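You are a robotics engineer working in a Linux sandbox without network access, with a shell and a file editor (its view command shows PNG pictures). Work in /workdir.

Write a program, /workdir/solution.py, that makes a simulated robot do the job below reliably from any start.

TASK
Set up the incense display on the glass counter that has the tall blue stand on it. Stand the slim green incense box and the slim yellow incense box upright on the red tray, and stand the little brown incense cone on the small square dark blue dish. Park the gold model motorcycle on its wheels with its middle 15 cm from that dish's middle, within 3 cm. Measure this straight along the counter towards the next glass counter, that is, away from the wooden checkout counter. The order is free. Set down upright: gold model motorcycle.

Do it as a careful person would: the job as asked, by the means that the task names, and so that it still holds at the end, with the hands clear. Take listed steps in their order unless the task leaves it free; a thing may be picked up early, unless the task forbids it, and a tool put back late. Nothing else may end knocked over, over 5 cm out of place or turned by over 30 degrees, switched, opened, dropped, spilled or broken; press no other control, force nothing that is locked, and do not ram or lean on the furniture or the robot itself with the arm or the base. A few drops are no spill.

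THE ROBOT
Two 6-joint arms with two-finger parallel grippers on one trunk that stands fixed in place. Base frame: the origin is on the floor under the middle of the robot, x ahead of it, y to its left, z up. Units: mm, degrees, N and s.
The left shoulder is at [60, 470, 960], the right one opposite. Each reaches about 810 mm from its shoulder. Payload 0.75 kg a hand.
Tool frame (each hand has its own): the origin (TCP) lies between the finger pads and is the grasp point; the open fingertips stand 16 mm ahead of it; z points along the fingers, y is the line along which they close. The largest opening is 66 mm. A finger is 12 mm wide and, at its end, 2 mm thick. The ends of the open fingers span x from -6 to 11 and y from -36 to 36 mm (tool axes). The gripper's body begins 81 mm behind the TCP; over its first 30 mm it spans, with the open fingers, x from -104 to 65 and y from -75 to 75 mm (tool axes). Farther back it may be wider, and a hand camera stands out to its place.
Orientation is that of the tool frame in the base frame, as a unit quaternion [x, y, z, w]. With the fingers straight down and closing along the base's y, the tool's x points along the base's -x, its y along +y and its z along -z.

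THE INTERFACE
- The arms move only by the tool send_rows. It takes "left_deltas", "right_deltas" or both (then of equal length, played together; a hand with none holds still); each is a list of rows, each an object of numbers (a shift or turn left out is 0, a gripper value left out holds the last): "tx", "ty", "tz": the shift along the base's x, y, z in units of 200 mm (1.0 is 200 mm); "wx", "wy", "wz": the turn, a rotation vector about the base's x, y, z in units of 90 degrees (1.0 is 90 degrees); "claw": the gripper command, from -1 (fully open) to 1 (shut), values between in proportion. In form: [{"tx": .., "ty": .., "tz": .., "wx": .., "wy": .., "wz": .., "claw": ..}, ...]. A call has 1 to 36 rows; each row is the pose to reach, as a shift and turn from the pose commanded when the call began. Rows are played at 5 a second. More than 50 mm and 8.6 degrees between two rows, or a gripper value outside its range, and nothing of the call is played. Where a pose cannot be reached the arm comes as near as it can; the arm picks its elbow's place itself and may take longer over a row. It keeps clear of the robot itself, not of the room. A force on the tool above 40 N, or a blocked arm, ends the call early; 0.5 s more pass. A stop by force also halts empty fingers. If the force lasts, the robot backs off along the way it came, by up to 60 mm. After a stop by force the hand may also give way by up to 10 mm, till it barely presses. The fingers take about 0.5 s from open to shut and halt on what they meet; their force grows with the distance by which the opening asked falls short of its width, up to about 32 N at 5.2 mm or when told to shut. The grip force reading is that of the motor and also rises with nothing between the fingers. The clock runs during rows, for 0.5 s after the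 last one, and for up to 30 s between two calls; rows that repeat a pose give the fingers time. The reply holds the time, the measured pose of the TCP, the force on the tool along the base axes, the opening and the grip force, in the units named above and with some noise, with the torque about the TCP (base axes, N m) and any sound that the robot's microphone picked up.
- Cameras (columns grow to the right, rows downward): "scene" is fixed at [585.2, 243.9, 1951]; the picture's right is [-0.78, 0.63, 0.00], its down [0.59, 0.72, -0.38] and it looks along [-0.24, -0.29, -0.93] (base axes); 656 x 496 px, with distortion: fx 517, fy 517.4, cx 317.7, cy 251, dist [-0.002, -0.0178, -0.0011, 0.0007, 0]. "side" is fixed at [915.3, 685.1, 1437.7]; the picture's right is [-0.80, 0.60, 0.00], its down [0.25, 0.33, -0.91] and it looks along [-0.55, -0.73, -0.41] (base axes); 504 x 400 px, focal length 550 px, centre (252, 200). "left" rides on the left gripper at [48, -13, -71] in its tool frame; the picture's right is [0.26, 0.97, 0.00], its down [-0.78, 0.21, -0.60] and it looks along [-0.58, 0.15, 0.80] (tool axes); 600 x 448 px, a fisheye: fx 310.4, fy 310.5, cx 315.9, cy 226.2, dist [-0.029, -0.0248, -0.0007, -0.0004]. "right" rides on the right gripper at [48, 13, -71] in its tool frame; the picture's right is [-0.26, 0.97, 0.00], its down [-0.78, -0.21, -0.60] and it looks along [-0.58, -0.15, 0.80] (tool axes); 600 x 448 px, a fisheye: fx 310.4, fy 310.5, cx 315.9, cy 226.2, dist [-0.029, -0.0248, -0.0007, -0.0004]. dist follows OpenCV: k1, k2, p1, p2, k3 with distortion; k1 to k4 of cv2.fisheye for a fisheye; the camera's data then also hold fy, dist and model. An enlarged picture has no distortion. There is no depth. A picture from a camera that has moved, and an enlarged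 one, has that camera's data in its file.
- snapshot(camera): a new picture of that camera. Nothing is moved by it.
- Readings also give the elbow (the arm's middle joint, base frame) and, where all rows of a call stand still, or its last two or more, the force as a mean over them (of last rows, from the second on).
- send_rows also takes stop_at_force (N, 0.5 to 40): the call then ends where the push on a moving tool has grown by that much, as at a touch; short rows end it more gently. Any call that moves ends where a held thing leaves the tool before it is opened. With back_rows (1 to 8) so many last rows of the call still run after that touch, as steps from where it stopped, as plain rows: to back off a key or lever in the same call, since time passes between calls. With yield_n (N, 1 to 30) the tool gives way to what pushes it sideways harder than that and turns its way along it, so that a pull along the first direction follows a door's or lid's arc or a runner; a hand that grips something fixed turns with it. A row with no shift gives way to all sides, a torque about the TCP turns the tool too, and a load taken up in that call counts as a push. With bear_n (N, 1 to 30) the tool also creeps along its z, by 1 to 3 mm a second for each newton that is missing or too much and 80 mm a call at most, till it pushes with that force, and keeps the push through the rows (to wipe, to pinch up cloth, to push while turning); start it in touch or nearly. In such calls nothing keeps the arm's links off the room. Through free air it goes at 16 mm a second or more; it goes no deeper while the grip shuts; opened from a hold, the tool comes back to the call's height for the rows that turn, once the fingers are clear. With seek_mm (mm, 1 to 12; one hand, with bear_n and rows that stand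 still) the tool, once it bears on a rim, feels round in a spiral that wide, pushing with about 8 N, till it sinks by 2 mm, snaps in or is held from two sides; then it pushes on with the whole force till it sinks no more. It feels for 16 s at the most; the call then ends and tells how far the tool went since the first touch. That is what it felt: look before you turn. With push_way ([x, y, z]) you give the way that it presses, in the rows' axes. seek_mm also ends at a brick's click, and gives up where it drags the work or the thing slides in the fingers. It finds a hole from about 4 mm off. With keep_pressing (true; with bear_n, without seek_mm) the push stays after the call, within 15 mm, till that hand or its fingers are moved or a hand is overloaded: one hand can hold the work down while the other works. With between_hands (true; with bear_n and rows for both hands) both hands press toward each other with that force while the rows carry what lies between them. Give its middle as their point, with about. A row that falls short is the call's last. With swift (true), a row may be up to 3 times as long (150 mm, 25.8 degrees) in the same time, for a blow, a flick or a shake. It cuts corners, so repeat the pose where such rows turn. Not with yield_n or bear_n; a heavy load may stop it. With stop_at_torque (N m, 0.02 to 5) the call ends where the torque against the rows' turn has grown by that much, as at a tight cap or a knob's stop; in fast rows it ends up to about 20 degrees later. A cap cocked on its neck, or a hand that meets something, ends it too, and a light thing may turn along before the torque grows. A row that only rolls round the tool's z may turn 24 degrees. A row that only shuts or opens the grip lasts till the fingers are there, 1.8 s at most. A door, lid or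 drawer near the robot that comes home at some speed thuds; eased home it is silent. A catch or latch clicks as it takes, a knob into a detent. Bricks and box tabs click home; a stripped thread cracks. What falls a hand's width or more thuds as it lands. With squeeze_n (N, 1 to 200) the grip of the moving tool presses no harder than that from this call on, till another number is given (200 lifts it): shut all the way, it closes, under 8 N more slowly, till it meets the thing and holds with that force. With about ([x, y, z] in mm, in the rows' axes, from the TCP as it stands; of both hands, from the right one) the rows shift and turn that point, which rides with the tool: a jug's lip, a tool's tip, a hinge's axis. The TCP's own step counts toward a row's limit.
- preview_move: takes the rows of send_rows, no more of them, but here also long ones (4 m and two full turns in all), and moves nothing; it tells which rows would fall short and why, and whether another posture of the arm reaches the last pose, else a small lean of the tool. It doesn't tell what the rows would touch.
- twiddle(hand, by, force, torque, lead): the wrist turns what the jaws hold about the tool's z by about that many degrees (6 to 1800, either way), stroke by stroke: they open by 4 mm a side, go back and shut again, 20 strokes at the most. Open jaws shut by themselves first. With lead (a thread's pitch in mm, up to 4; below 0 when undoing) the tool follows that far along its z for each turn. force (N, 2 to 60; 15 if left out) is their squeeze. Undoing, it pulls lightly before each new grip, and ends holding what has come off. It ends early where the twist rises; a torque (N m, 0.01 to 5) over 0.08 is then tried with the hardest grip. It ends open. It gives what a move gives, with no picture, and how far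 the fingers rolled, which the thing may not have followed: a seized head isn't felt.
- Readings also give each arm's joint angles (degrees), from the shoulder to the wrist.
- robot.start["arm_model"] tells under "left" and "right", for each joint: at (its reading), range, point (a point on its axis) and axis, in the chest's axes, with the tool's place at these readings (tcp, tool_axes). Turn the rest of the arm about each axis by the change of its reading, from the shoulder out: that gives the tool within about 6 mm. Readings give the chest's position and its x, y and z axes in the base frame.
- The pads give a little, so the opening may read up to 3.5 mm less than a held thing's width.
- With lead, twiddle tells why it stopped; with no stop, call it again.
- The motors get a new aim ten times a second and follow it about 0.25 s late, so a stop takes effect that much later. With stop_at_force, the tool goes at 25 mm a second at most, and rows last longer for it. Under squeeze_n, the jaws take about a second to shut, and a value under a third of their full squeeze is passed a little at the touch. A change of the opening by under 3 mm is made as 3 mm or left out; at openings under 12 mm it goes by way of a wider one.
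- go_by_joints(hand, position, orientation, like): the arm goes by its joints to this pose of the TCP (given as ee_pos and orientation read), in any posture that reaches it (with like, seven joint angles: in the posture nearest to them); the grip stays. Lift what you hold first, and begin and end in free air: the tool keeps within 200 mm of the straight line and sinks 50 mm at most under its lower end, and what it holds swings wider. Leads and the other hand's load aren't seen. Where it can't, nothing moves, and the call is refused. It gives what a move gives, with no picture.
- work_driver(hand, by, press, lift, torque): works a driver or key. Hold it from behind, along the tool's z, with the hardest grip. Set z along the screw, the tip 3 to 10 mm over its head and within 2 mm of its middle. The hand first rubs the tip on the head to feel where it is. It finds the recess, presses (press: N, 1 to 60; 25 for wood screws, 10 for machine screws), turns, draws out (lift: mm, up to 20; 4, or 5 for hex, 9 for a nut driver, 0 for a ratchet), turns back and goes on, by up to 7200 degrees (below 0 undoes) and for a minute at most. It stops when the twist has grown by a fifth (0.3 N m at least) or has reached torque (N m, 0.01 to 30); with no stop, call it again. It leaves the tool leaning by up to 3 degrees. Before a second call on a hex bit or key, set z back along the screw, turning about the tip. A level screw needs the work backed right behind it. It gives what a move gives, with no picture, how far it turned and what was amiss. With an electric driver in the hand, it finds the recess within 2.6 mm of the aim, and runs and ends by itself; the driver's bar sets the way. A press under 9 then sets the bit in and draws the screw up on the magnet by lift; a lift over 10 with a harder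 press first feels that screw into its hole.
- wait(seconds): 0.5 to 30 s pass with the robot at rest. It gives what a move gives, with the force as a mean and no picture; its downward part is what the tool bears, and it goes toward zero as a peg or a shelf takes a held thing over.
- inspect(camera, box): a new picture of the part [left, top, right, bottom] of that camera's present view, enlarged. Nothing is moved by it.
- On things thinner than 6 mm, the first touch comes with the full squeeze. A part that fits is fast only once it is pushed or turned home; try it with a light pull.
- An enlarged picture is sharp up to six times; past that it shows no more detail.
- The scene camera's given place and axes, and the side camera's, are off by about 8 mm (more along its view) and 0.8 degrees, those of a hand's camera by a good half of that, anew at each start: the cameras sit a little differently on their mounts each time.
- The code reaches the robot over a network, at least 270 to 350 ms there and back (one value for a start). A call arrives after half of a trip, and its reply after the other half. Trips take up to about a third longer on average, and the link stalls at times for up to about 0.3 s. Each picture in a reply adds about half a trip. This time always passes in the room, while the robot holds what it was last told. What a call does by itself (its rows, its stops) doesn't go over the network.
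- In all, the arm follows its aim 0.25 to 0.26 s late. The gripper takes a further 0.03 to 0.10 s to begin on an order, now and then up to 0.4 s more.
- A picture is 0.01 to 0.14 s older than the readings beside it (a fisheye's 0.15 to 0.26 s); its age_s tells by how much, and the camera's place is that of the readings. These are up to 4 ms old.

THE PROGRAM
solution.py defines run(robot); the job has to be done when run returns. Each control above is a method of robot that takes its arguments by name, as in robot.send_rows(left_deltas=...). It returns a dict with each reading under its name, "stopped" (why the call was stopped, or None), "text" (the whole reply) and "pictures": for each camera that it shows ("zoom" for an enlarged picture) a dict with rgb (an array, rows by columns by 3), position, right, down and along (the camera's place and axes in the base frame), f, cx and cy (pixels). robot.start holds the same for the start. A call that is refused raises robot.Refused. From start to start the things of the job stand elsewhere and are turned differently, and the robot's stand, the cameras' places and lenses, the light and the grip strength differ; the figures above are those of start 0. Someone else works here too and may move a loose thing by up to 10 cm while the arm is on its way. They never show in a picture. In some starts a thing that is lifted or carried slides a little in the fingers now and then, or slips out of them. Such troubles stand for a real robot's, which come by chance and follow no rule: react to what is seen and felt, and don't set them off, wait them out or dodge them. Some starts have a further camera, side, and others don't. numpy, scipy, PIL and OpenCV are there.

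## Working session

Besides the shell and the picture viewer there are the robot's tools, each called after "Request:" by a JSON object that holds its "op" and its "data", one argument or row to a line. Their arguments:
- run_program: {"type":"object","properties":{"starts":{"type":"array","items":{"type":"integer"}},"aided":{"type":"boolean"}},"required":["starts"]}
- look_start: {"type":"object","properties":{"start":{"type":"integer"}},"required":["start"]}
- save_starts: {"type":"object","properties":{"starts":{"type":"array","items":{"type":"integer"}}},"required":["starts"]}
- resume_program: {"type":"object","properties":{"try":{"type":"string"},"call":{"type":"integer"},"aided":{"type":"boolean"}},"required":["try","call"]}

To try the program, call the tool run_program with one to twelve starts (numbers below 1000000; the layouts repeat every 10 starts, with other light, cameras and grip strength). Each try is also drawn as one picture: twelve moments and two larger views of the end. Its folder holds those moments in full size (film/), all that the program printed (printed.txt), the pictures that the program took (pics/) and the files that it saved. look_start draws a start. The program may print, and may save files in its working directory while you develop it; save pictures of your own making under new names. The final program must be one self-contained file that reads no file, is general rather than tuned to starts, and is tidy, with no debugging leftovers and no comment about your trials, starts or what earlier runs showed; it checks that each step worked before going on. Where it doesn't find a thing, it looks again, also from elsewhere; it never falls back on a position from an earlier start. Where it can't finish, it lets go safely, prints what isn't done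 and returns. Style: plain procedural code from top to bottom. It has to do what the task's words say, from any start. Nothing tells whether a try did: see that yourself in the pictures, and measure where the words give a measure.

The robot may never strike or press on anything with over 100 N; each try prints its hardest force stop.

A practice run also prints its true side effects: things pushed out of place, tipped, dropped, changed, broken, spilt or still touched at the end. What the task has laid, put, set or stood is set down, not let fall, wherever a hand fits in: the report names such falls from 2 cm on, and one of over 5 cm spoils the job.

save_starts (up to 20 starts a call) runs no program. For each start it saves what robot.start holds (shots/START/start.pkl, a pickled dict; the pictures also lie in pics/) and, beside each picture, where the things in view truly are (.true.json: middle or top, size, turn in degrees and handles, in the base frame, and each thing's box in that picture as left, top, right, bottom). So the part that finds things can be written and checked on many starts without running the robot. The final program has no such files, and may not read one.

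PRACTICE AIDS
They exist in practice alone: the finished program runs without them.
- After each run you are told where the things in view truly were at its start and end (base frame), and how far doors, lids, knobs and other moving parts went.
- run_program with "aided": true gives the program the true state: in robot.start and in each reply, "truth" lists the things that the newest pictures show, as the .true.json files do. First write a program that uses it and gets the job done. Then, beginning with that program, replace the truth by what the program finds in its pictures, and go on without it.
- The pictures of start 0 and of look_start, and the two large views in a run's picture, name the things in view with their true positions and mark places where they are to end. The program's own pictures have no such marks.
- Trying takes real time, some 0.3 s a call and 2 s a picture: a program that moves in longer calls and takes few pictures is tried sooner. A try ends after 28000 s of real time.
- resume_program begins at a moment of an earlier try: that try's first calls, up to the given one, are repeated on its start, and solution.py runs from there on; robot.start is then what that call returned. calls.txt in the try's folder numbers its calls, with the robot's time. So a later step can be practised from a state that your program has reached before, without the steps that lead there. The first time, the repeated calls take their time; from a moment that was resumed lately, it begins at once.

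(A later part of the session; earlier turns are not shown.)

```bash
cd /workdir && ls -la src dev && wc -l src/*.py && cat src/p1_geometry.py src/p2*.py
```

```text
dev:
total 104
drwxr-xr-x 2 agent agent 4096 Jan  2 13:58 .
drwxr-xr-x 9 agent agent 4096 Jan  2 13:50 ..
-rw-r--r-- 1 agent agent 1210 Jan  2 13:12 a1.py
-rw-r--r-- 1 agent agent 1387 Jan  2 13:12 a2.py
-rw-r--r-- 1 agent agent  896 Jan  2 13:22 carve.py
-rw-r--r-- 1 agent agent 1247 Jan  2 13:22 carve2.py
-rw-r--r-- 1 agent agent 3043 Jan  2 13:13 exp_base.py
-rw-r--r-- 1 agent agent  538 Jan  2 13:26 f1.py
-rw-r--r-- 1 agent agent  900 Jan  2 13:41 f2.py
-rw-r--r-- 1 agent agent 3301 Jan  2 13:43 f3.py
-rw-r--r-- 1 agent agent 4707 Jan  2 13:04 fit0.py
-rw-r--r-- 1 agent agent 1873 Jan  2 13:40 fr.py
-rw-r--r-- 1 agent agent  400 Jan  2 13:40 fr2.py
-rw-r--r-- 1 agent agent 1612 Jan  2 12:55 kin.py
-rw-r--r-- 1 agent agent 3385 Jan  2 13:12 lib.py
-rw-r--r-- 1 agent agent 2393 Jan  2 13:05 manh.py
-rw-r--r-- 1 agent agent  720 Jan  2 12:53 mont.py
-rw-r--r-- 1 agent agent  866 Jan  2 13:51 t1.py
-rw-r--r-- 1 agent agent  852 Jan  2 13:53 t2.py
-rw-r--r-- 1 agent agent 1108 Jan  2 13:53 t3.py
-rw-r--r-- 1 agent agent  958 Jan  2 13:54 t4.py
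-rw-r--r-- 1 agent agent 3128 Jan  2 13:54 t5.py
-rw-r--r-- 1 agent agent 1410 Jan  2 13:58 t6.py
-rw-r--r-- 1 agent agent 1123 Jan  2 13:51 t_base.py
-rw-r--r-- 1 agent agent  967 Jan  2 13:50 t_shape.py

src:
total 76
drwxr-xr-x 2 agent agent  4096 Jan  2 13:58 .
drwxr-xr-x 9 agent agent  4096 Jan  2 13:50 ..
-rw-r--r-- 1 agent agent  8863 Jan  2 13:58 p1_geometry.py
-rw-r--r-- 1 agent agent  6096 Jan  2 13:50 p2_filter.py
-rw-r--r-- 1 agent agent 12168 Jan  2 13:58 p3_vision.py
-rw-r--r-- 1 agent agent 10181 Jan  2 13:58 p4_looking.py
-rw-r--r-- 1 agent agent 10933 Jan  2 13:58 p5_planning.py
-rw-r--r-- 1 agent agent  3537 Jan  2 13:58 p6_moving.py
-rw-r--r-- 1 agent agent  5399 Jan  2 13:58 p7_job.py
  200 src/p1_geometry.py
  144 src/p2_filter.py
  223 src/p3_vision.py
  211 src/p4_looking.py
  213 src/p5_planning.py
   88 src/p6_moving.py
  124 src/p7_job.py
 1203 total
"""Set up the incense display: both boxes on the tray, the cone on the dish, the motorcycle beside it.

Things are found by fitting their outlines to the pictures. One Kalman filter holds their poses
together with the errors of the cameras and of the arms, so every look also calibrates the robot.
Lengths are in mm and angles in radians; poses are 4 x 4 matrices.
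"""
import itertools

import cv2
import numpy as np
from scipy.spatial.transform import Rotation

DEG = np.pi / 180
GLASS = 935.0                       # height of the counter's top
FLOOR = 4.0                         # thickness of the floor of the tray and of the dish
PARKING = np.array([0.0, 150.0])    # from the dish towards the next counter, on the robot's left
HANDS = ("left", "right")
BOXES = ("green box", "yellow box")
LOOSE = BOXES + ("cone", "motorcycle")
THINGS = ("stand", "tray", "dish") + LOOSE


# ---------------------------------------------------------------- poses

def unit(v):
    return v / (np.linalg.norm(v, axis=-1, keepdims=True) + 1e-12)


def wrap(angle):
    return (angle + np.pi) % (2 * np.pi) - np.pi


def frame(position=(0, 0, 0), turn=(0, 0, 0)):
    """Poses from positions and rotation vectors."""
    position, turn = np.broadcast_arrays(np.asarray(position, float), np.asarray(turn, float))
    pose = np.zeros(position.shape[:-1] + (4, 4))
    pose[..., :3, :3] = Rotation.from_rotvec(turn.reshape(-1, 3).copy()).as_matrix().reshape(position.shape + (3,))
    pose[..., :3, 3] = position
    pose[..., 3, 3] = 1
    return pose


def spin(axis, angle):
    """Turns about the x (0), y (1) or z (2) axis."""
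    pose = np.zeros(np.shape(angle) + (4, 4)) + np.eye(4)
    i, j = (axis + 1) % 3, (axis + 2) % 3
    pose[..., i, i] = pose[..., j, j] = np.cos(angle)
    pose[..., j, i] = np.sin(angle)
    pose[..., i, j] = -np.sin(angle)
    return pose


def invert(pose):
    return np.linalg.inv(pose)


def nudge(pose, step):
    """Shift a pose by step[:3] and turn it about its origin by step[3:], in its parent's axes."""
    moved = frame(turn=step[..., 3:]) @ pose
    moved[..., :3, 3] = pose[..., :3, 3] + step[..., :3]
    return moved


def step_between(start, end):
    """The step that nudges start to end."""
    turn = end[..., :3, :3] @ np.swapaxes(start[..., :3, :3], -1, -2)
    shift = end[..., :3, 3] - start[..., :3, 3]
    return np.concatenate([shift, Rotation.from_matrix(turn.reshape(-1, 3, 3)).as_rotvec().reshape(shift.shape)], -1)


def carry(pose, points):
    return points @ np.swapaxes(pose[..., :3, :3], -1, -2) + pose[..., None, :3, 3]


def tool_pose(position, heading, tilt):
    """Fingers leaning from straight down towards the heading, closing horizontally."""
    return frame(position) @ spin(2, heading) @ spin(1, np.pi - np.asarray(tilt))


# ---------------------------------------------------------------- shapes

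def block(xs, ys, zs):
    return np.array(list(itertools.product(xs, ys, zs)), float)


def rim(half_x, half_y, radius, z):
    """A level rectangle with round corners."""
    a = (np.arange(24) + 0.5) * 15 * DEG
    return np.c_[np.sign(np.cos(a)) * (half_x - radius) + radius * np.cos(a),
                 np.sign(np.sin(a)) * (half_y - radius) + radius * np.sin(a), np.full(24, z)]


def ellipsoid(centre, radii, ring=0.0):
    """An ellipsoid; with ring, the hull of a wheel of that radius with such a tyre."""
    a, b = np.mgrid[0:360:15, -90:91:30].reshape(2, -1) * DEG
    return centre + np.c_[(ring + radii[0] * np.cos(b)) * np.cos(a), radii[1] * np.sin(b),
                          (ring + radii[2] * np.cos(b)) * np.sin(a)]


def outset(profile, half_y):
    """A flat part from its corners (x, z)."""
    return np.array([(x, y, z) for x, z in profile for y in (-half_y, half_y)], float)


BOX = [block((-19.6, 19.6), (-19.6, 19.6), (0, 140))]
SHAPE = {   # convex parts, with the origin under the middle of the foot
    "stand": [outset([(-130, 0), (130, 0), (130, 30), (-81, 350), (-130, 350)], 100)],
    "tray": [np.r_[rim(130.3, 85.3, 21.5, 17.2), rim(126.5, 81.5, 18, 0)]],
    "dish": [np.r_[rim(29.7, 29.7, 10.5, 8), rim(28, 28, 9, 0)]],
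    "green box": BOX,
    "yellow box": BOX,
    "cone": [np.r_[rim(8.6, 8.6, 8.6, 0), rim(1.6, 1.6, 1.6, 30.5)]],
    "motorcycle": [block((-79.5, 79.5), (-18.6, 18.6), (0, 3.3)),
                   ellipsoid([-75.2, 0, 34.6], [7, 5.8, 7], 24.6), ellipsoid([71.2, 0, 40], [7, 5.5, 7], 30.8),
                   ellipsoid([1, 0, 81.6], [32, 14, 13]),
                   outset([(-75, 3), (71, 3), (59, 67), (35, 107), (12, 106), (-55, 66), (-75, 50)], 3)],
}
SYMMETRY = {"stand": 1, "tray": 2, "dish": 4, "green box": 4, "yellow box": 4, "cone": 24, "motorcycle": 1}
RESTS = {name: [np.eye(4)] for name in THINGS}
DETAIL = {"stand": 12, "tray": 12, "dish": 6, "green box": 6, "yellow box": 6, "cone": 2.5, "motorcycle": 4,
          "fingers": 1}             # how far a first guess of the outline may be off
SURE = {"stand": 0.55, "tray": 0.7, "dish": 0.75, "green box": 0.7, "yellow box": 0.7, "cone": 0.75, "motorcycle": 0.55}
COLOUR = {  # hue and its tolerance in degrees, least saturation, least brightness
    "stand": (226, 14, 0.45, 0.05),
    "tray": (358, 11, 0.40, 0.15),
    "dish": (214, 14, 0.25, 0.04),
    "green box": (110, 30, 0.35, 0.08),
    "yellow box": (56, 9, 0.40, 0.20),
    "cone": (18, 8, 0.33, 0.06),
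    "motorcycle": (37, 15, 0.52, 0.06),
}
FINGER_TIP = np.array([[9.6, 0.15, 15.1], [-0.25, -0.25, 14.2], [17.1, 16.1, -22], [-13.1, 3.2, -22]])
FINGER_ROOT = np.r_[block((-14, 18), (1, 18), [-18]), block((-24, 24), (4, 42), (-36, -66))]


def finger_parts(part, opening):
    return [(part + [0, opening / 2, 0]) * [1, side, 1] for side in (1, -1)]


def bounds(name):
    points = np.vstack(SHAPE[name])
    return points.min(0), points.max(0)


def middle(name, pose):
    return carry(pose, np.mean(bounds(name), axis=0)[None])[..., 0, :]


# ---------------------------------------------------------------- the arms

SHOULDER = {"left": np.array([60.0, 470.0, 960.0]), "right": np.array([60.0, -470.0, 960.0])}
UPPER_ARM, FOREARM, HAND_LENGTH = np.array([59.55, 0.0, 300.0]), 300.0, 200.0
JOINT_RANGE = np.array([[-170, -95, 22, -165, 12, -168], [170, 65, 165, 165, 120, 168]]) * DEG


def forward(base, q):
    """The poses of the elbow and of the tool at joint angles q."""
    q = np.moveaxis(q, -1, 0)
    elbow = base @ spin(2, q[0]) @ spin(1, q[1]) @ frame(UPPER_ARM) @ spin(1, q[2])
    wrist = elbow @ frame((0, 0, FOREARM)) @ spin(2, q[3]) @ spin(1, q[4]) @ spin(2, q[5])
    return elbow, wrist @ frame((0, 0, HAND_LENGTH))


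def inverse(hand, pose):
    """The joint angles, elbow up, at which the motors read this pose of the tool."""
    wrist = pose[..., :3, 3] - HAND_LENGTH * pose[..., :3, 2] - SHOULDER[hand]
    upper, span = np.linalg.norm(UPPER_ARM), np.linalg.norm(wrist, axis=-1)
    swing = np.arctan2(wrist[..., 1], wrist[..., 0])
    slope = np.arccos(wrist[..., 2] / span)
    lift = slope - np.arccos(np.clip((upper ** 2 + span ** 2 - FOREARM ** 2) / (2 * upper * span), -1, 1))
    drop = slope + np.arccos(np.clip((FOREARM ** 2 + span ** 2 - upper ** 2) / (2 * FOREARM * span), -1, 1))
    lift = lift - np.arctan2(UPPER_ARM[0], UPPER_ARM[2])
    rest = spin(1, -drop) @ spin(2, -swing) @ pose
    return np.stack([swing, lift, drop - lift, np.arctan2(rest[..., 1, 2], rest[..., 0, 2]),
                     np.arccos(np.clip(rest[..., 2, 2], -1, 1)), np.arctan2(rest[..., 2, 1], -rest[..., 2, 0])], -1)


def levers(q):
    """How far the upper arm, the forearm and the hand reach out horizontally."""
    pitch = np.cumsum(q[..., [1, 2, 4]], -1) + [np.arctan2(UPPER_ARM[0], UPPER_ARM[2]), 0, 0]
    return np.moveaxis(np.sin(pitch) * [np.linalg.norm(UPPER_ARM), FOREARM, HAND_LENGTH], -1, 0)


FINGER_SPHERES = np.array([[4.7, 1.5, 11, 5.5], [3.5, 4, -2, 9], [2, 10, -20, 15], [0, 20, -48, 24]])
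HAND_SPHERES = np.r_[np.c_[block((-89, -55, -20, 15, 50), (-60, -30, 0, 30, 60), [-96]), np.full(25, 15)],
                     np.c_[block((-65, -10, 30), (-40, 40), [-130]), np.full(6, 35)],
                     [[55, -11, -81, 22], [55, 11, -81, 22], [0, 0, -165, 45]]]


def arm_spheres(hand, elbow, tool, opening):
    """Centres and radii of spheres that cover an arm, those of the fingers first."""
    spheres = np.vstack([np.c_[part, FINGER_SPHERES[:, 3]] for part in finger_parts(FINGER_SPHERES[:, :3], opening)]
                        + [HAND_SPHERES])
    joint, wrist = elbow[..., None, :3, 3], carry(tool, np.array([[0, 0, -HAND_LENGTH]]))
    forearm = joint + np.linspace(0, 1, 7)[:, None] * (wrist - joint)
    upper_arm = joint + np.linspace(0.2, 0.8, 4)[:, None] * (SHOULDER[hand] - joint)
    return (np.concatenate([carry(tool, spheres[:, :3]), forearm, upper_arm], -2),
            np.r_[spheres[:, 3], 60, 55, 48, 48, 45, 42, 42, 55, 55, 55, 55])


# ---------------------------------------------------------------- what is known, and how well

def spread(shift, turn):
    """Six standard deviations from shifts in mm and turns in degrees."""
    return np.r_[np.broadcast_to(shift, 3), np.broadcast_to(turn, 3) * DEG]


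PRIOR = {"scene": spread(9, 0.7), "side": spread(9, 0.7)}
PRIOR.update({name: spread(0, 0) for name in THINGS})
for _hand in HANDS:
    PRIOR[_hand + " joints"] = np.array([0.8, 0.8, 1.0, 2.5, 2.5, 2.5]) * DEG
    PRIOR[_hand + " sag"] = np.array([0.5, 0.5, 0.5]) * DEG
    PRIOR[_hand + " base"] = spread(4, 0.5)
    PRIOR[_hand + " tool"] = spread(1, 0.3)
    PRIOR[_hand + " mount"] = spread(3.7, 0.45)
SLOT = {key: slice(end - len(PRIOR[key]), end)
        for key, end in zip(PRIOR, np.cumsum([len(v) for v in PRIOR.values()]))}
FOUND = spread((60, 60, 0.3), (0.15, 0.15, 30))     # a thing that may stand anywhere near
IN_HAND = spread((6, 0.8, 6), (1.5, 8, 1.5))        # a thing that may have slid between the pads


def camera_frame(picture):
    u, _, vt = np.linalg.svd(np.array([picture["right"], picture["down"], picture["along"]], float).T)
    pose = frame(picture["position"])
    pose[:3, :3] = u @ vt
    return pose


def tool_reading(reply, hand):
    return frame(reply[hand + "_ee_pos"], Rotation.from_quat(reply[hand + "_orientation"]).as_rotvec())


def white_balance(rgb):
    """Channel gains that make the picture's near greys grey."""
    pixels = rgb[::3, ::3].reshape(-1, 3).astype(float)
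    pixels = pixels[(pixels.max(1) < 240) & (pixels.min(1) > 30)]
    gains = np.ones(3)
    for tint in (0.35, 0.25, 0.15, 0.1):
        grey = pixels[np.ptp(pixels * gains, axis=1) < tint * (pixels * gains).max(1)]
        if len(grey):
            gains = grey.mean() / grey.mean(0)
    return gains


def new_world(robot):
    start = robot.start
    deviation = np.concatenate(list(PRIOR.values()))
    world = {
        "robot": robot, "error": np.zeros(len(deviation)), "covariance": np.diag(deviation ** 2),
        "pose": {}, "holder": {}, "joints": {}, "opening": {},
        "slack": {hand: np.zeros(6) for hand in HANDS},
        "gains": {camera: white_balance(picture["rgb"]) for camera, picture in start["pictures"].items()},
        "mount": {hand: invert(tool_reading(start, hand)) @ camera_frame(start["pictures"][hand]) for hand in HANDS},
    }
    note_readings(world, start)
    return world


def note_joints(world, hand, q):
    """Take new joint readings; the farther the arm has gone, the less its last calibration holds."""
    travel = np.linalg.norm(q - world["joints"].get(hand, q))
    drift = SLOT[hand + " tool"]
    world["covariance"][drift, drift] += np.diag(spread(1.3, 0.3) ** 2) * travel
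    world["joints"][hand] = q


def note_readings(world, reply):
    for hand in HANDS:
        note_joints(world, hand, inverse(hand, tool_reading(reply, hand)))
        world["opening"][hand] = reply[hand + "_grip_width"]


def true_links(world, hand, q=None, error=None):
    """Where elbow and tool truly are at the joint readings q."""
    q = world["joints"][hand] if q is None else q
    error = world["error"] if error is None else error
    base, sag, drift = (error[..., SLOT[hand + part]] for part in (" base", " sag", " tool"))
    upper, fore, tool = levers(q)
    q = q + error[..., SLOT[hand + " joints"]]
    q[..., [1, 2, 4]] += sag * np.stack([(upper + fore - 400) / 300, (fore - 280) / 300, (tool - 100) / 200], -1)
    elbow, tool = forward(frame(SHOULDER[hand] + base[..., :3], base[..., 3:]), q)
    return elbow, tool @ frame(drift[..., :3], drift[..., 3:])


def true_tool(world, hand, q=None, error=None):
    return true_links(world, hand, q, error)[1]


def joints_for(world, hand, pose, rounds=3):
    """The joint readings at which the tool truly has this pose."""
    aim = pose
    for _ in range(rounds):
        q = inverse(hand, aim)
        aim = forward(frame(SHOULDER[hand]), q)[1] @ invert(true_tool(world, hand, q)) @ pose
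    return inverse(hand, aim)


def camera_pose(world, view, error=None):
    error = world["error"] if error is None else error
    camera = view["camera"]
    if camera in HANDS:
        mount = nudge(world["mount"][camera], error[..., SLOT[camera + " mount"]])
        return true_tool(world, camera, view["joints"], error) @ mount
    return nudge(view["given"], error[..., SLOT[camera]])


def pose_of(world, name, error=None):
    error = world["error"] if error is None else error
    pose = nudge(world["pose"][name], error[..., SLOT[name]])
    hand = world["holder"].get(name)
    return true_tool(world, hand, error=error) @ pose if hand else pose


def set_pose(world, name, pose, deviation, holder=None):
    """Begin anew with a thing at this pose, standing or in a hand."""
    slot = SLOT[name]
    world["error"][slot] = world["covariance"][slot] = world["covariance"][:, slot] = 0
    world["covariance"][slot, slot] = np.diag(deviation ** 2)
    world["pose"][name] = invert(true_tool(world, holder)) @ pose if holder else pose
    world["holder"][name] = holder


def expectation(world, view, locate):
    """The pose that locate(error) has in a camera's frame, and its derivative by the errors."""
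    errors = world["error"] + 1e-5 * np.eye(len(world["error"]) + 1, len(world["error"]))
    poses = invert(camera_pose(world, view, errors)) @ locate(errors)
    return poses[-1], step_between(poses[-1], poses[:-1]).T / 1e-5


def learn(world, view, locate, seen, noise, gate=40):
    """Kalman update with a pose seen in a camera's frame; refused if it is too unlikely."""
    expected, slope = expectation(world, view, locate)
    surprise = step_between(expected, seen[0]) + seen[1]
    covariance = world["covariance"]
    weight = np.linalg.inv(slope @ covariance @ slope.T + noise)
    if surprise @ weight @ surprise > gate:
        return False
    gain = covariance @ slope.T @ weight
    keep = np.eye(len(covariance)) - gain @ slope
    world["error"] = world["error"] + gain @ surprise
    world["covariance"] = keep @ covariance @ keep.T + gain @ noise @ gain.T
    return True
```

```bash
cd /workdir && cat src/p3*.py src/p4*.py
```

```text
# ---------------------------------------------------------------- pictures

def lens(view, points):
    """Directions in the camera's frame as distorted image coordinates of focal length 1."""
    x, y, z = np.moveaxis(points, -1, 0)
    k = view.get("dist")
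    if view.get("model") == "fisheye":
        r = np.hypot(x, y) + 1e-9
        angle = np.minimum(np.arctan2(r, z), 1.4)
        scale = angle * np.polyval([*k[3::-1], 1], angle ** 2) / r
        return np.stack([x * scale, y * scale], -1)
    a, b = x / np.maximum(z, 1e-3), y / np.maximum(z, 1e-3)
    if k is not None:
        r2 = np.minimum(a * a + b * b, 1.5)
        scale = np.polyval([k[4], k[1], k[0], 1], r2) + 2 * np.clip(k[2] * b + k[3] * a, -0.1, 0.1)
        a, b = a * scale + k[3] * r2, b * scale + k[2] * r2
    return np.stack([a, b], -1)


def project(view, points):
    return np.clip(lens(view, points) * view["focal"] + view["centre"], -1e4, 1e4)


def rays(view, pixels):
    """Unit directions in the camera's frame through these pixels."""
    wanted = (pixels - view["centre"]) / view["focal"]
    guess = wanted
    for _ in range(10):
        r = np.linalg.norm(guess, axis=-1, keepdims=True) + 1e-9
        angle = np.minimum(r, 1.4) if view.get("model") == "fisheye" else np.arctan(r)
        direction = np.concatenate([guess / r * np.sin(angle), np.cos(angle)], -1)
        guess = guess + wanted - lens(view, direction)
    return direction


def sample(image, pixels):
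    pixels = pixels.astype(np.float32)
    return cv2.remap(image, pixels[..., 0], pixels[..., 1], cv2.INTER_LINEAR, borderMode=cv2.BORDER_REPLICATE)


def solid(mask):
    """A colour mask without the holes that print and highlights leave."""
    mask = cv2.morphologyEx(mask.astype(np.uint8), cv2.MORPH_CLOSE, np.ones((3, 3), np.uint8))
    contours = cv2.findContours(mask, cv2.RETR_EXTERNAL, cv2.CHAIN_APPROX_SIMPLE)[0]
    return cv2.drawContours(mask, contours, -1, 1, -1).astype(np.float32)


def make_view(world, camera, picture):
    """A picture with its lens, its colour masks and the joint readings at which it was taken."""
    view = {key: picture[key] for key in ("dist", "model") if key in picture}
    image = cv2.GaussianBlur((picture["rgb"] * world["gains"][camera] / 255).astype(np.float32), (0, 0), 0.7)
    hue, saturation, value = cv2.split(cv2.cvtColor(image, cv2.COLOR_RGB2HSV))
    mask = {name: solid((abs((hue - h + 180) % 360 - 180) < dh) & (saturation > s) & (value > v))
            for name, (h, dh, s, v) in COLOUR.items()}
    mask["fingers"] = -1.3 * np.log(image.mean(2) + 0.04)
    view.update(camera=camera, image=image, mask=mask, given=camera_frame(picture),
                focal=np.array([picture["f"], picture.get("fy", picture["f"])]),
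                centre=np.array([picture["cx"], picture["cy"]]))
    if camera in HANDS:
        view["joints"] = inverse(camera, view["given"] @ invert(world["mount"][camera]))
    return view


def take(world, camera, around=None, reach=None):
    """A new view from a camera, enlarged to the given reach around a point if there is one."""
    robot = world["robot"]
    if around is None:
        view = make_view(world, camera, robot.snapshot(camera=camera)["pictures"][camera])
        if camera in HANDS:
            note_joints(world, camera, view["joints"])
        return view
    whole = make_view(world, camera, robot.start["pictures"][camera])
    point = carry(invert(camera_pose(world, whole)), around[None])[0]
    size = np.array(whole["image"].shape[1::-1])
    half = np.minimum(size / size[1] * reach * whole["focal"] / np.linalg.norm(point), size / 2)
    centre = np.clip(project(whole, point), half, size - half)
    box = [int(v) for v in (*(centre - half), *(centre + half))]
    return make_view(world, camera, robot.inspect(camera=camera, box=box)["pictures"]["zoom"])


# ---------------------------------------------------------------- outlines (in the camera's frame)

def silhouette(points):
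    """The corners of a convex part's outline in their order, and the outward normals of its sides."""
    axis = unit(unit(points).mean(0))
    across = unit(np.cross(axis, [0.6, 0.8, 0.01]))
    flat = points @ np.c_[across, np.cross(axis, across)] / np.maximum(points @ axis, 1.0)[:, None]
    corners = points[cv2.convexHull(1000 * flat.astype(np.float32), returnPoints=False).ravel()]
    normals = unit(np.cross(corners, np.roll(corners, -1, 0)))
    return corners, normals * -np.sign((normals @ axis).sum())


def along_outline(corners, count):
    """Points evenly spread round an outline, and the sides that they lie on."""
    following = np.roll(corners, -1, 0)
    ends = np.r_[0, np.cumsum(np.linalg.norm(unit(following) - unit(corners), axis=1))]
    place = np.interp((np.arange(count) + 0.5) / count * ends[-1], ends, np.arange(len(ends)))
    side = np.minimum(place.astype(int), len(corners) - 1)
    near, far = (np.linalg.norm(c[side], axis=1) for c in (corners, following))
    share = (place - side) * near / ((place - side) * near + (1 - place + side) * far)
    return corners[side] + share[:, None] * (following - corners)[side], side


def outline(view, parts, pose, count=80):
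    """Points on the outline of several convex parts, their pixels and the outward directions there."""
    shapes = [silhouette(carry(pose, part)) for part in parts]
    lengths = [np.linalg.norm(unit(corners) - np.roll(unit(corners), 1, 0), axis=1).sum() for corners, _ in shapes]
    points, normals = [], []
    for (corners, sides), length in zip(shapes, lengths):
        own, side = along_outline(corners, int(count * length / max(lengths)) + 1)
        free = np.ones(len(own), bool)
        for other in shapes:
            if other[0] is not corners:
                free &= (own @ other[1].T).max(1) > 1.5
        points.append(own[free])
        normals.append(sides[side][free])
    points, normals = np.vstack(points), np.vstack(normals)
    pixels = project(view, points)
    tangent = unit(project(view, points + 0.1 * np.cross(normals, unit(points))) - pixels)
    return points, pixels, tangent[:, ::-1] * [-1, 1]


def paint(view, image, parts, pose, margin):
    for part in parts:
        points = carry(pose, part)
        if points[:, 2].max() > 0:
            polygon = project(view, along_outline(silhouette(points)[0], 60)[0]).round().astype(np.int32)
            cv2.fillPoly(image, [polygon], 1)
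            cv2.polylines(image, [polygon], True, 1, 2 * margin + 1)


def hidden(world, view, name=None):
    """The pixels in which a thing can't be seen; with no name, those that don't show the room."""
    eye = invert(camera_pose(world, view))
    image = np.ones(view["image"].shape[:2], np.float32)
    image[4:-4, 4:-4] = 0
    camera = view["camera"]
    if view.get("model") == "fisheye":
        rows, columns = np.indices(image.shape)
        image[np.hypot(columns - view["centre"][0], rows - view["centre"][1]) > 0.98 * view["focal"][0]] = 1
    for hand in HANDS:
        tool, opening = eye @ true_tool(world, hand, view.get("joints") if hand == camera else None), world["opening"][hand]
        if hand == camera:
            paint(view, image, finger_parts(FINGER_ROOT, opening), tool, 6)
            if name != "fingers":
                paint(view, image, finger_parts(FINGER_TIP, opening), tool, 4)
        elif camera not in HANDS:
            centres, radii = arm_spheres(hand, *true_links(world, hand), opening)
            centres = carry(eye, centres)
            for centre, pixel, radius in zip(centres, project(view, centres), radii):
                if centre[2] > 100:
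                    cv2.circle(image, tuple(int(v) for v in pixel), int(radius * view["focal"][0] / centre[2]), 1, -1)
    if name != "fingers":
        distance = {other: np.linalg.norm(middle(other, eye @ pose_of(world, other))) for other in world["pose"]}
        for other in distance:
            in_front = name in (None, "tray", "dish") or distance[other] < distance.get(name, 0)
            if other != name and in_front and (other in LOOSE or name is None and other != "stand"):
                paint(view, image, SHAPE[other], eye @ pose_of(world, other), 3)
    return image


def best_shift(view, name, parts, pose, covered, reach):
    """Slide an outline over the picture by up to reach pixels: how well it fits at best, and where."""
    points, pixels, outward = outline(view, parts, pose, 48)
    depth = max(1.5, DETAIL[name] * view["focal"][0] / np.linalg.norm(points, axis=1).mean())
    steps = int(np.clip(reach / (0.6 * depth), 1, 20))
    shifts = np.mgrid[-steps:steps + 1, -steps:steps + 1].reshape(2, -1).T * reach / steps
    tried = pixels + shifts[:, None]
    contrast = sum(np.clip(sample(view["mask"][name], tried - d * outward)
                           - sample(view["mask"][name], tried + d * outward), -1, 1) for d in (depth, depth / 2)) / 2
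    visible = 1 - sample(covered, tried)
    score = (contrast * visible).sum(1) / (0.7 * visible.sum(1) + 0.3 * len(pixels))
    score -= 0.02 * np.linalg.norm(shifts, axis=1) / reach
    return score.max(), shifts[score.argmax()]


def find_edges(view, name, pixels, outward, reach):
    """Where the thing's colour ends along each outward direction, and whether it does."""
    offsets = np.arange(-reach - 3, reach + 4)
    profile = sample(view["mask"][name], pixels[:, None] + offsets[:, None] * outward[:, None])
    drop = np.lib.stride_tricks.sliding_window_view(profile, 7, axis=1) @ np.array([1, 1, 1, 0, -1, -1, -1]) / 3
    best = (drop - 0.2 * abs(offsets[3:-3]) / reach).argmax(1)
    edges = pixels + (best - reach)[:, None] * outward
    colours = sample(view["image"], edges[:, None] + np.linspace(-3, 3, 25)[:, None] * outward[:, None])
    inner, outer = colours[:, :3].mean(1, keepdims=True), colours[:, -3:].mean(1, keepdims=True)
    share = ((colours - outer) * (inner - outer)).sum(2) / (((inner - outer) ** 2).sum(2) + 1e-9)
    edges = edges + (np.clip(share, 0, 1).mean(1, keepdims=True) - 0.5) * 6.25 * outward
    return edges, drop[np.arange(len(best)), best] > 0.6


def fit_outline(view, name, parts, guess, freedom, covered):
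    """Fit a pose to the edges, with freedom as the covariance of the guess.

    Gives the pose, the step and covariance that the edges alone would ask for, the share of the
    visible outline that lies on an edge and the share of the outline that is visible.
    """
    pose, stiffness = guess, np.linalg.inv(freedom)
    detail = DETAIL[name] * view["focal"][0] / np.linalg.norm(carry(guess, np.vstack(parts).mean(0)[None]))
    for reach in np.ceil(np.clip(detail * np.array([2, 1.4, 1, 0.6, 0.4, 0.2, 0.2]), 3, 40)).astype(int):
        points, pixels, outward = outline(view, parts, pose)
        edges, found = find_edges(view, name, pixels, outward, reach)
        visible = sample(covered, pixels[None])[0] < 0.5
        found &= visible & (sample(covered, edges[None])[0] < 0.5)
        ray = rays(view, edges)
        normal = unit(np.cross(rays(view, edges + outward[:, ::-1] * [-1, 1]), ray))
        pixel_size = np.linalg.norm(points, axis=1) / view["focal"][0]
        noise = np.hypot(0.5 * pixel_size, 0.3)
        miss = (normal * points).sum(1) / noise
        slope = np.c_[normal, np.cross(points - pose[:3, 3], normal)] / noise[:, None]
        step, scale = np.zeros(6), np.maximum(2.0, (reach - 3) * pixel_size / noise / 2)
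        for _ in range(4):
            weight = 0.3 * found / (1 + ((miss + slope @ step) / scale) ** 2) ** 2
            step = -np.linalg.solve(slope.T * weight @ slope + stiffness,
                                    slope.T * weight @ miss + stiffness @ step_between(guess, pose))
        pose = nudge(pose, step)
    miss = miss + slope @ step
    slope = np.c_[slope, np.ones(len(slope))]       # blur may swell or shrink the whole outline
    covariance = np.linalg.inv(slope.T * weight @ slope + np.diag(np.r_[spread(300, 60), 0.6] ** -2))
    wish = -covariance @ (slope.T * weight @ miss)
    return {"pose": pose, "wish": wish[:6], "noise": covariance[:6, :6], "visible": visible.mean(),
            "match": (found & (abs(miss) < 3)).sum() / max(visible.sum(), 12)}


# ---------------------------------------------------------------- looking

def level_view(world, view):
    """Correct a camera's orientation from straight lines, which mostly run along the room's axes."""
    grey = cv2.cvtColor(np.clip(view["image"] * 255, 0, 255).astype(np.uint8), cv2.COLOR_RGB2GRAY)
    lines = cv2.createLineSegmentDetector().detect(grey)[0]
    if lines is None:
        return
    lines = lines.reshape(-1, 2, 2).astype(float)
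    length = np.linalg.norm(lines[:, 1] - lines[:, 0], axis=1)
    useful = (length > 12) & (sample(hidden(world, view), lines).min(1) < 0.5)
    if useful.sum() < 20:
        return
    ends, length = rays(view, lines[useful]), length[useful]
    planes = unit(np.cross(ends[:, 0], ends[:, 1]))
    camera = camera_pose(world, view)
    turned = camera[:3, :3]
    for scale in np.repeat([4, 2.5, 1.5, 1, 0.7], 3) * DEG:
        normals = planes @ turned.T
        axis = abs(normals).argmin(1)
        miss = normals[np.arange(len(axis)), axis]
        weight = np.minimum(length, 80) / (1 + (miss / scale / np.maximum(1, 25 / length)) ** 2) ** 2
        weight *= np.sort(abs(normals), 1)[:, 1] > 3 * scale
        slope = np.cross(normals, np.eye(3)[axis])
        firmness = slope.T * weight @ slope + 2 * np.eye(3)
        turned = Rotation.from_rotvec(-np.linalg.solve(firmness, slope.T * weight @ miss)).as_matrix() @ turned
    seen, noise = np.eye(4), np.diag(spread(1e4, 0.25) ** 2)
    seen[:3, :3] = turned.T
    noise[3:, 3:] += turned.T @ np.linalg.inv(firmness) @ turned * (5 * DEG) ** 2
    learn(world, view, lambda error: frame(camera[:3, 3]), (seen, 0), noise, gate=16)


def in_camera(eye, deviation):
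    """The covariance, in a camera's axes, of deviations along the room's axes."""
    turn = np.kron(np.eye(2), eye[:3, :3])
    return turn * deviation ** 2 @ turn.T


def slide(view, name, parts, guess, freedom, covered, reach):
    """Move a guess to where its outline fits the picture best: the score and the new guess."""
    score, shift = best_shift(view, name, parts, guess, covered, reach)
    centre = carry(guess, np.vstack(parts).mean(0)[None])[0]
    ray = rays(view, project(view, centre) + shift)
    pull = np.linalg.solve(freedom[:3, :3], ray)
    return score, nudge(guess, np.r_[ray * (pull @ centre) / (pull @ ray) - centre, 0, 0, 0])


def follow(world, view, name, parts, locate, leeway):
    """Fit an outline near where it is expected; None if that place isn't in sight."""
    guess, slope = expectation(world, view, locate)
    covered = hidden(world, view, name)
    if (sample(covered, outline(view, parts, guess)[1][None]) < 0.5).mean() < 0.25:
        return None
    freedom = slope @ world["covariance"] @ slope.T + in_camera(invert(camera_pose(world, view)), leeway)
    reach = 2.5 * np.sqrt(np.trace(freedom[:3, :3]) / 2) * view["focal"][0] / np.linalg.norm(guess[:3, 3])
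    guess = slide(view, name, parts, guess, freedom, covered, reach)[1]
    return fit_outline(view, name, parts, guess, freedom, covered)


def accept(world, view, locate, fit, gate=40):
    noise = fit["noise"] + np.diag(spread(0.5, 0.3) ** 2)
    return learn(world, view, locate, (fit["pose"], fit["wish"]), noise, gate)


def sight_fingers(world, view):
    """Correct the place of a hand's camera from where the fingertips appear."""
    hand = view["camera"]

    def locate(error):
        return true_tool(world, hand, view["joints"], error)

    if world["opening"][hand] > 25 and hand not in world["holder"].values():
        fit = follow(world, view, "fingers", finger_parts(FINGER_TIP, world["opening"][hand]), locate, spread(1, 0.2))
        if fit and fit["match"] > 0.5:
            accept(world, view, locate, fit)


def support(world, point):
    """The height of what lies under a point of the counter."""
    for name in ("tray", "dish"):
        if name in world["pose"] and margin_inside(world, name, point) > 0:
            return GLASS + FLOOR
    return GLASS


def margin_inside(world, name, points):
    """How far points lie inside the rim of the tray or the dish, seen from above."""
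    local = carry(invert(pose_of(world, name)), np.atleast_2d(points))
    return (bounds(name)[1][:2] - 4 - abs(local[..., :2])).min(-1).squeeze()


def settle(world, name, pose):
    """The nearest pose in which a thing rests on what is under it."""
    ups = np.array([rest[2, :3] for rest in RESTS[name]])
    up = pose[:3, :3] @ ups[(ups @ pose[2, :3]).argmax()]
    centre = middle(name, pose)
    pose = nudge(pose, np.r_[0, 0, 0, unit(np.cross(up, [0, 0, 1])) * np.arccos(min(up[2], 1))])
    pose[:3, 3] += centre - middle(name, pose)
    pose[2, 3] += (support(world, centre) if name in LOOSE else GLASS) - carry(pose, np.vstack(SHAPE[name]))[:, 2].min()
    return pose


def adopt(world, view, name, fit):
    """Take a fit as the sight of a thing: at its known place, or else at a new one."""
    def locate(error):
        return pose_of(world, name, error)

    if name in world["pose"]:
        expected = invert(camera_pose(world, view)) @ pose_of(world, name)
        twins = fit["pose"] @ spin(2, np.arange(SYMMETRY[name]) * 2 * np.pi / SYMMETRY[name])
        fit = dict(fit, pose=twins[(twins[:, :3, :3] * expected[:3, :3]).sum((1, 2)).argmax()])
        if accept(world, view, locate, fit):
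            return "seen"
    if world["holder"].get(name):
        return "missing"
    set_pose(world, name, settle(world, name, camera_pose(world, view) @ fit["pose"]), FOUND)
    accept(world, view, locate, fit, np.inf)
    return "moved"


def track(world, view, name):
    """Look for a known thing at its place: "seen", "moved", "missing" or "hidden"."""
    fit = follow(world, view, name, SHAPE[name], lambda error: pose_of(world, name, error), spread((3, 3, 1), (0.5, 0.5, 5)))
    if fit is None or fit["visible"] < 0.25:
        return "hidden"
    return adopt(world, view, name, fit) if fit["match"] > 0.55 else "missing"


def candidates(world, view, name):
    """Fits of a thing wherever its colour shows on the counter."""
    eye, covered = invert(camera_pose(world, view)), hidden(world, view, name)
    size = np.ptp(bounds(name), axis=0)[0]
    radius = np.linalg.norm(size) / 2
    cell = radius / 8
    grid = np.moveaxis(np.mgrid[240:860:cell, -900:650:cell], 0, -1)
    heights = {round(middle(name, settle(world, name, rest))[2]) for rest in RESTS[name]}
    seeds = []
    for height in heights:
        points = np.dstack([grid, np.full(grid.shape[:2], height)])
        pixels = project(view, carry(eye, points))
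        colour = sample(view["mask"][name], pixels) * (1 - sample(covered, pixels))
        blob = cv2.GaussianBlur(colour, (0, 0), 3) - cv2.GaussianBlur(colour, (0, 0), 9)
        peaks = (blob == cv2.dilate(blob, np.ones((9, 9)))) & (blob > 0.06)
        seeds += [(height, point) for point in points[peaks][np.argsort(-blob[peaks])[:5]]]
    freedom = in_camera(eye, spread((30, 30, 4), (0.7, 0.7, 15)))
    guesses = []
    for (height, point), rest in itertools.product(seeds, RESTS[name]):
        if height != round(middle(name, settle(world, name, rest))[2]):
            continue
        turn = 2 * np.pi / (SYMMETRY[name] if rest[2, 2] > 0.9 else 1)
        reach = 0.6 * radius * view["focal"][0] / np.linalg.norm(carry(eye, point[None]))
        tried = []
        for yaw in np.arange(0, turn, 2 * DETAIL[name] / np.hypot(*np.ptp(carry(rest, np.vstack(SHAPE[name])), axis=0)[:2] / 2)):
            pose = spin(2, yaw) @ rest
            pose[:3, 3] += point - middle(name, pose)
            tried.append(slide(view, name, SHAPE[name], eye @ settle(world, name, pose), freedom, covered, reach))
        guesses += sorted(tried, key=lambda guess: -guess[0])[:2]
    guesses = sorted(guesses, key=lambda guess: -guess[0])[:5]
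    return [dict(fit_outline(view, name, SHAPE[name], guess, freedom, covered), score=score) for score, guess in guesses if score > 0.25]


def merit(fit):
    return fit["match"] * min(1, 0.5 + fit["visible"])


def search(world, view, name):
    """Find a thing anywhere in a view; what a fixed camera shows is checked in an enlarged picture."""
    fits = [(fit, view) for fit in sorted(candidates(world, view, name), key=merit, reverse=True)]
    if view["camera"] not in HANDS and name not in ("stand", "tray"):
        places = [middle(name, camera_pose(world, view) @ fit["pose"]) for fit, _ in fits if merit(fit) > 0.3]
        fits = []
        for i, place in enumerate(places):
            if all(np.linalg.norm(place - earlier) > 25 for earlier in places[:i]):
                close = take(world, view["camera"], place, 0.6 * np.ptp(bounds(name), axis=0).max() + 45)
                fits += [(fit, close) for fit in candidates(world, close, name)]
                if any(merit(fit) > 0.85 for fit, _ in fits):
                    break
    fit, view = max(fits, key=lambda pair: merit(pair[0]), default=(None, None))
    if fit is None or merit(fit) < SURE[name]:
        return "missing"
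    return adopt(world, view, name, fit)


def study(world, view, last=None):
    """Calibrate from a view and look for each known thing in it, the one that matters most last."""
    if view["camera"] in HANDS:
        sight_fingers(world, view)
    level_view(world, view)
    names = [name for name in THINGS if name in world["pose"] and world["holder"][name] in (None, view["camera"])]
    return {name: track(world, view, name) for name in sorted(names, key=lambda name: name == last)}


def forget(world, name):
    world["pose"].pop(name, None)
    world["holder"].pop(name, None)


def survey(world, view):
    """Bring the picture of the counter up to date from one view; gives the things that have changed."""
    states = study(world, view)
    changed = {name for name, state in states.items() if state == "moved"}
    for name in THINGS:
        if states.get(name, "missing") == "missing" and not world["holder"].get(name):
            state = search(world, view, name)
            if state == "missing" and view["camera"] == "scene" and name != "stand":
                forget(world, name)
            if state != "seen":
                changed.add(name)
    return changed
```

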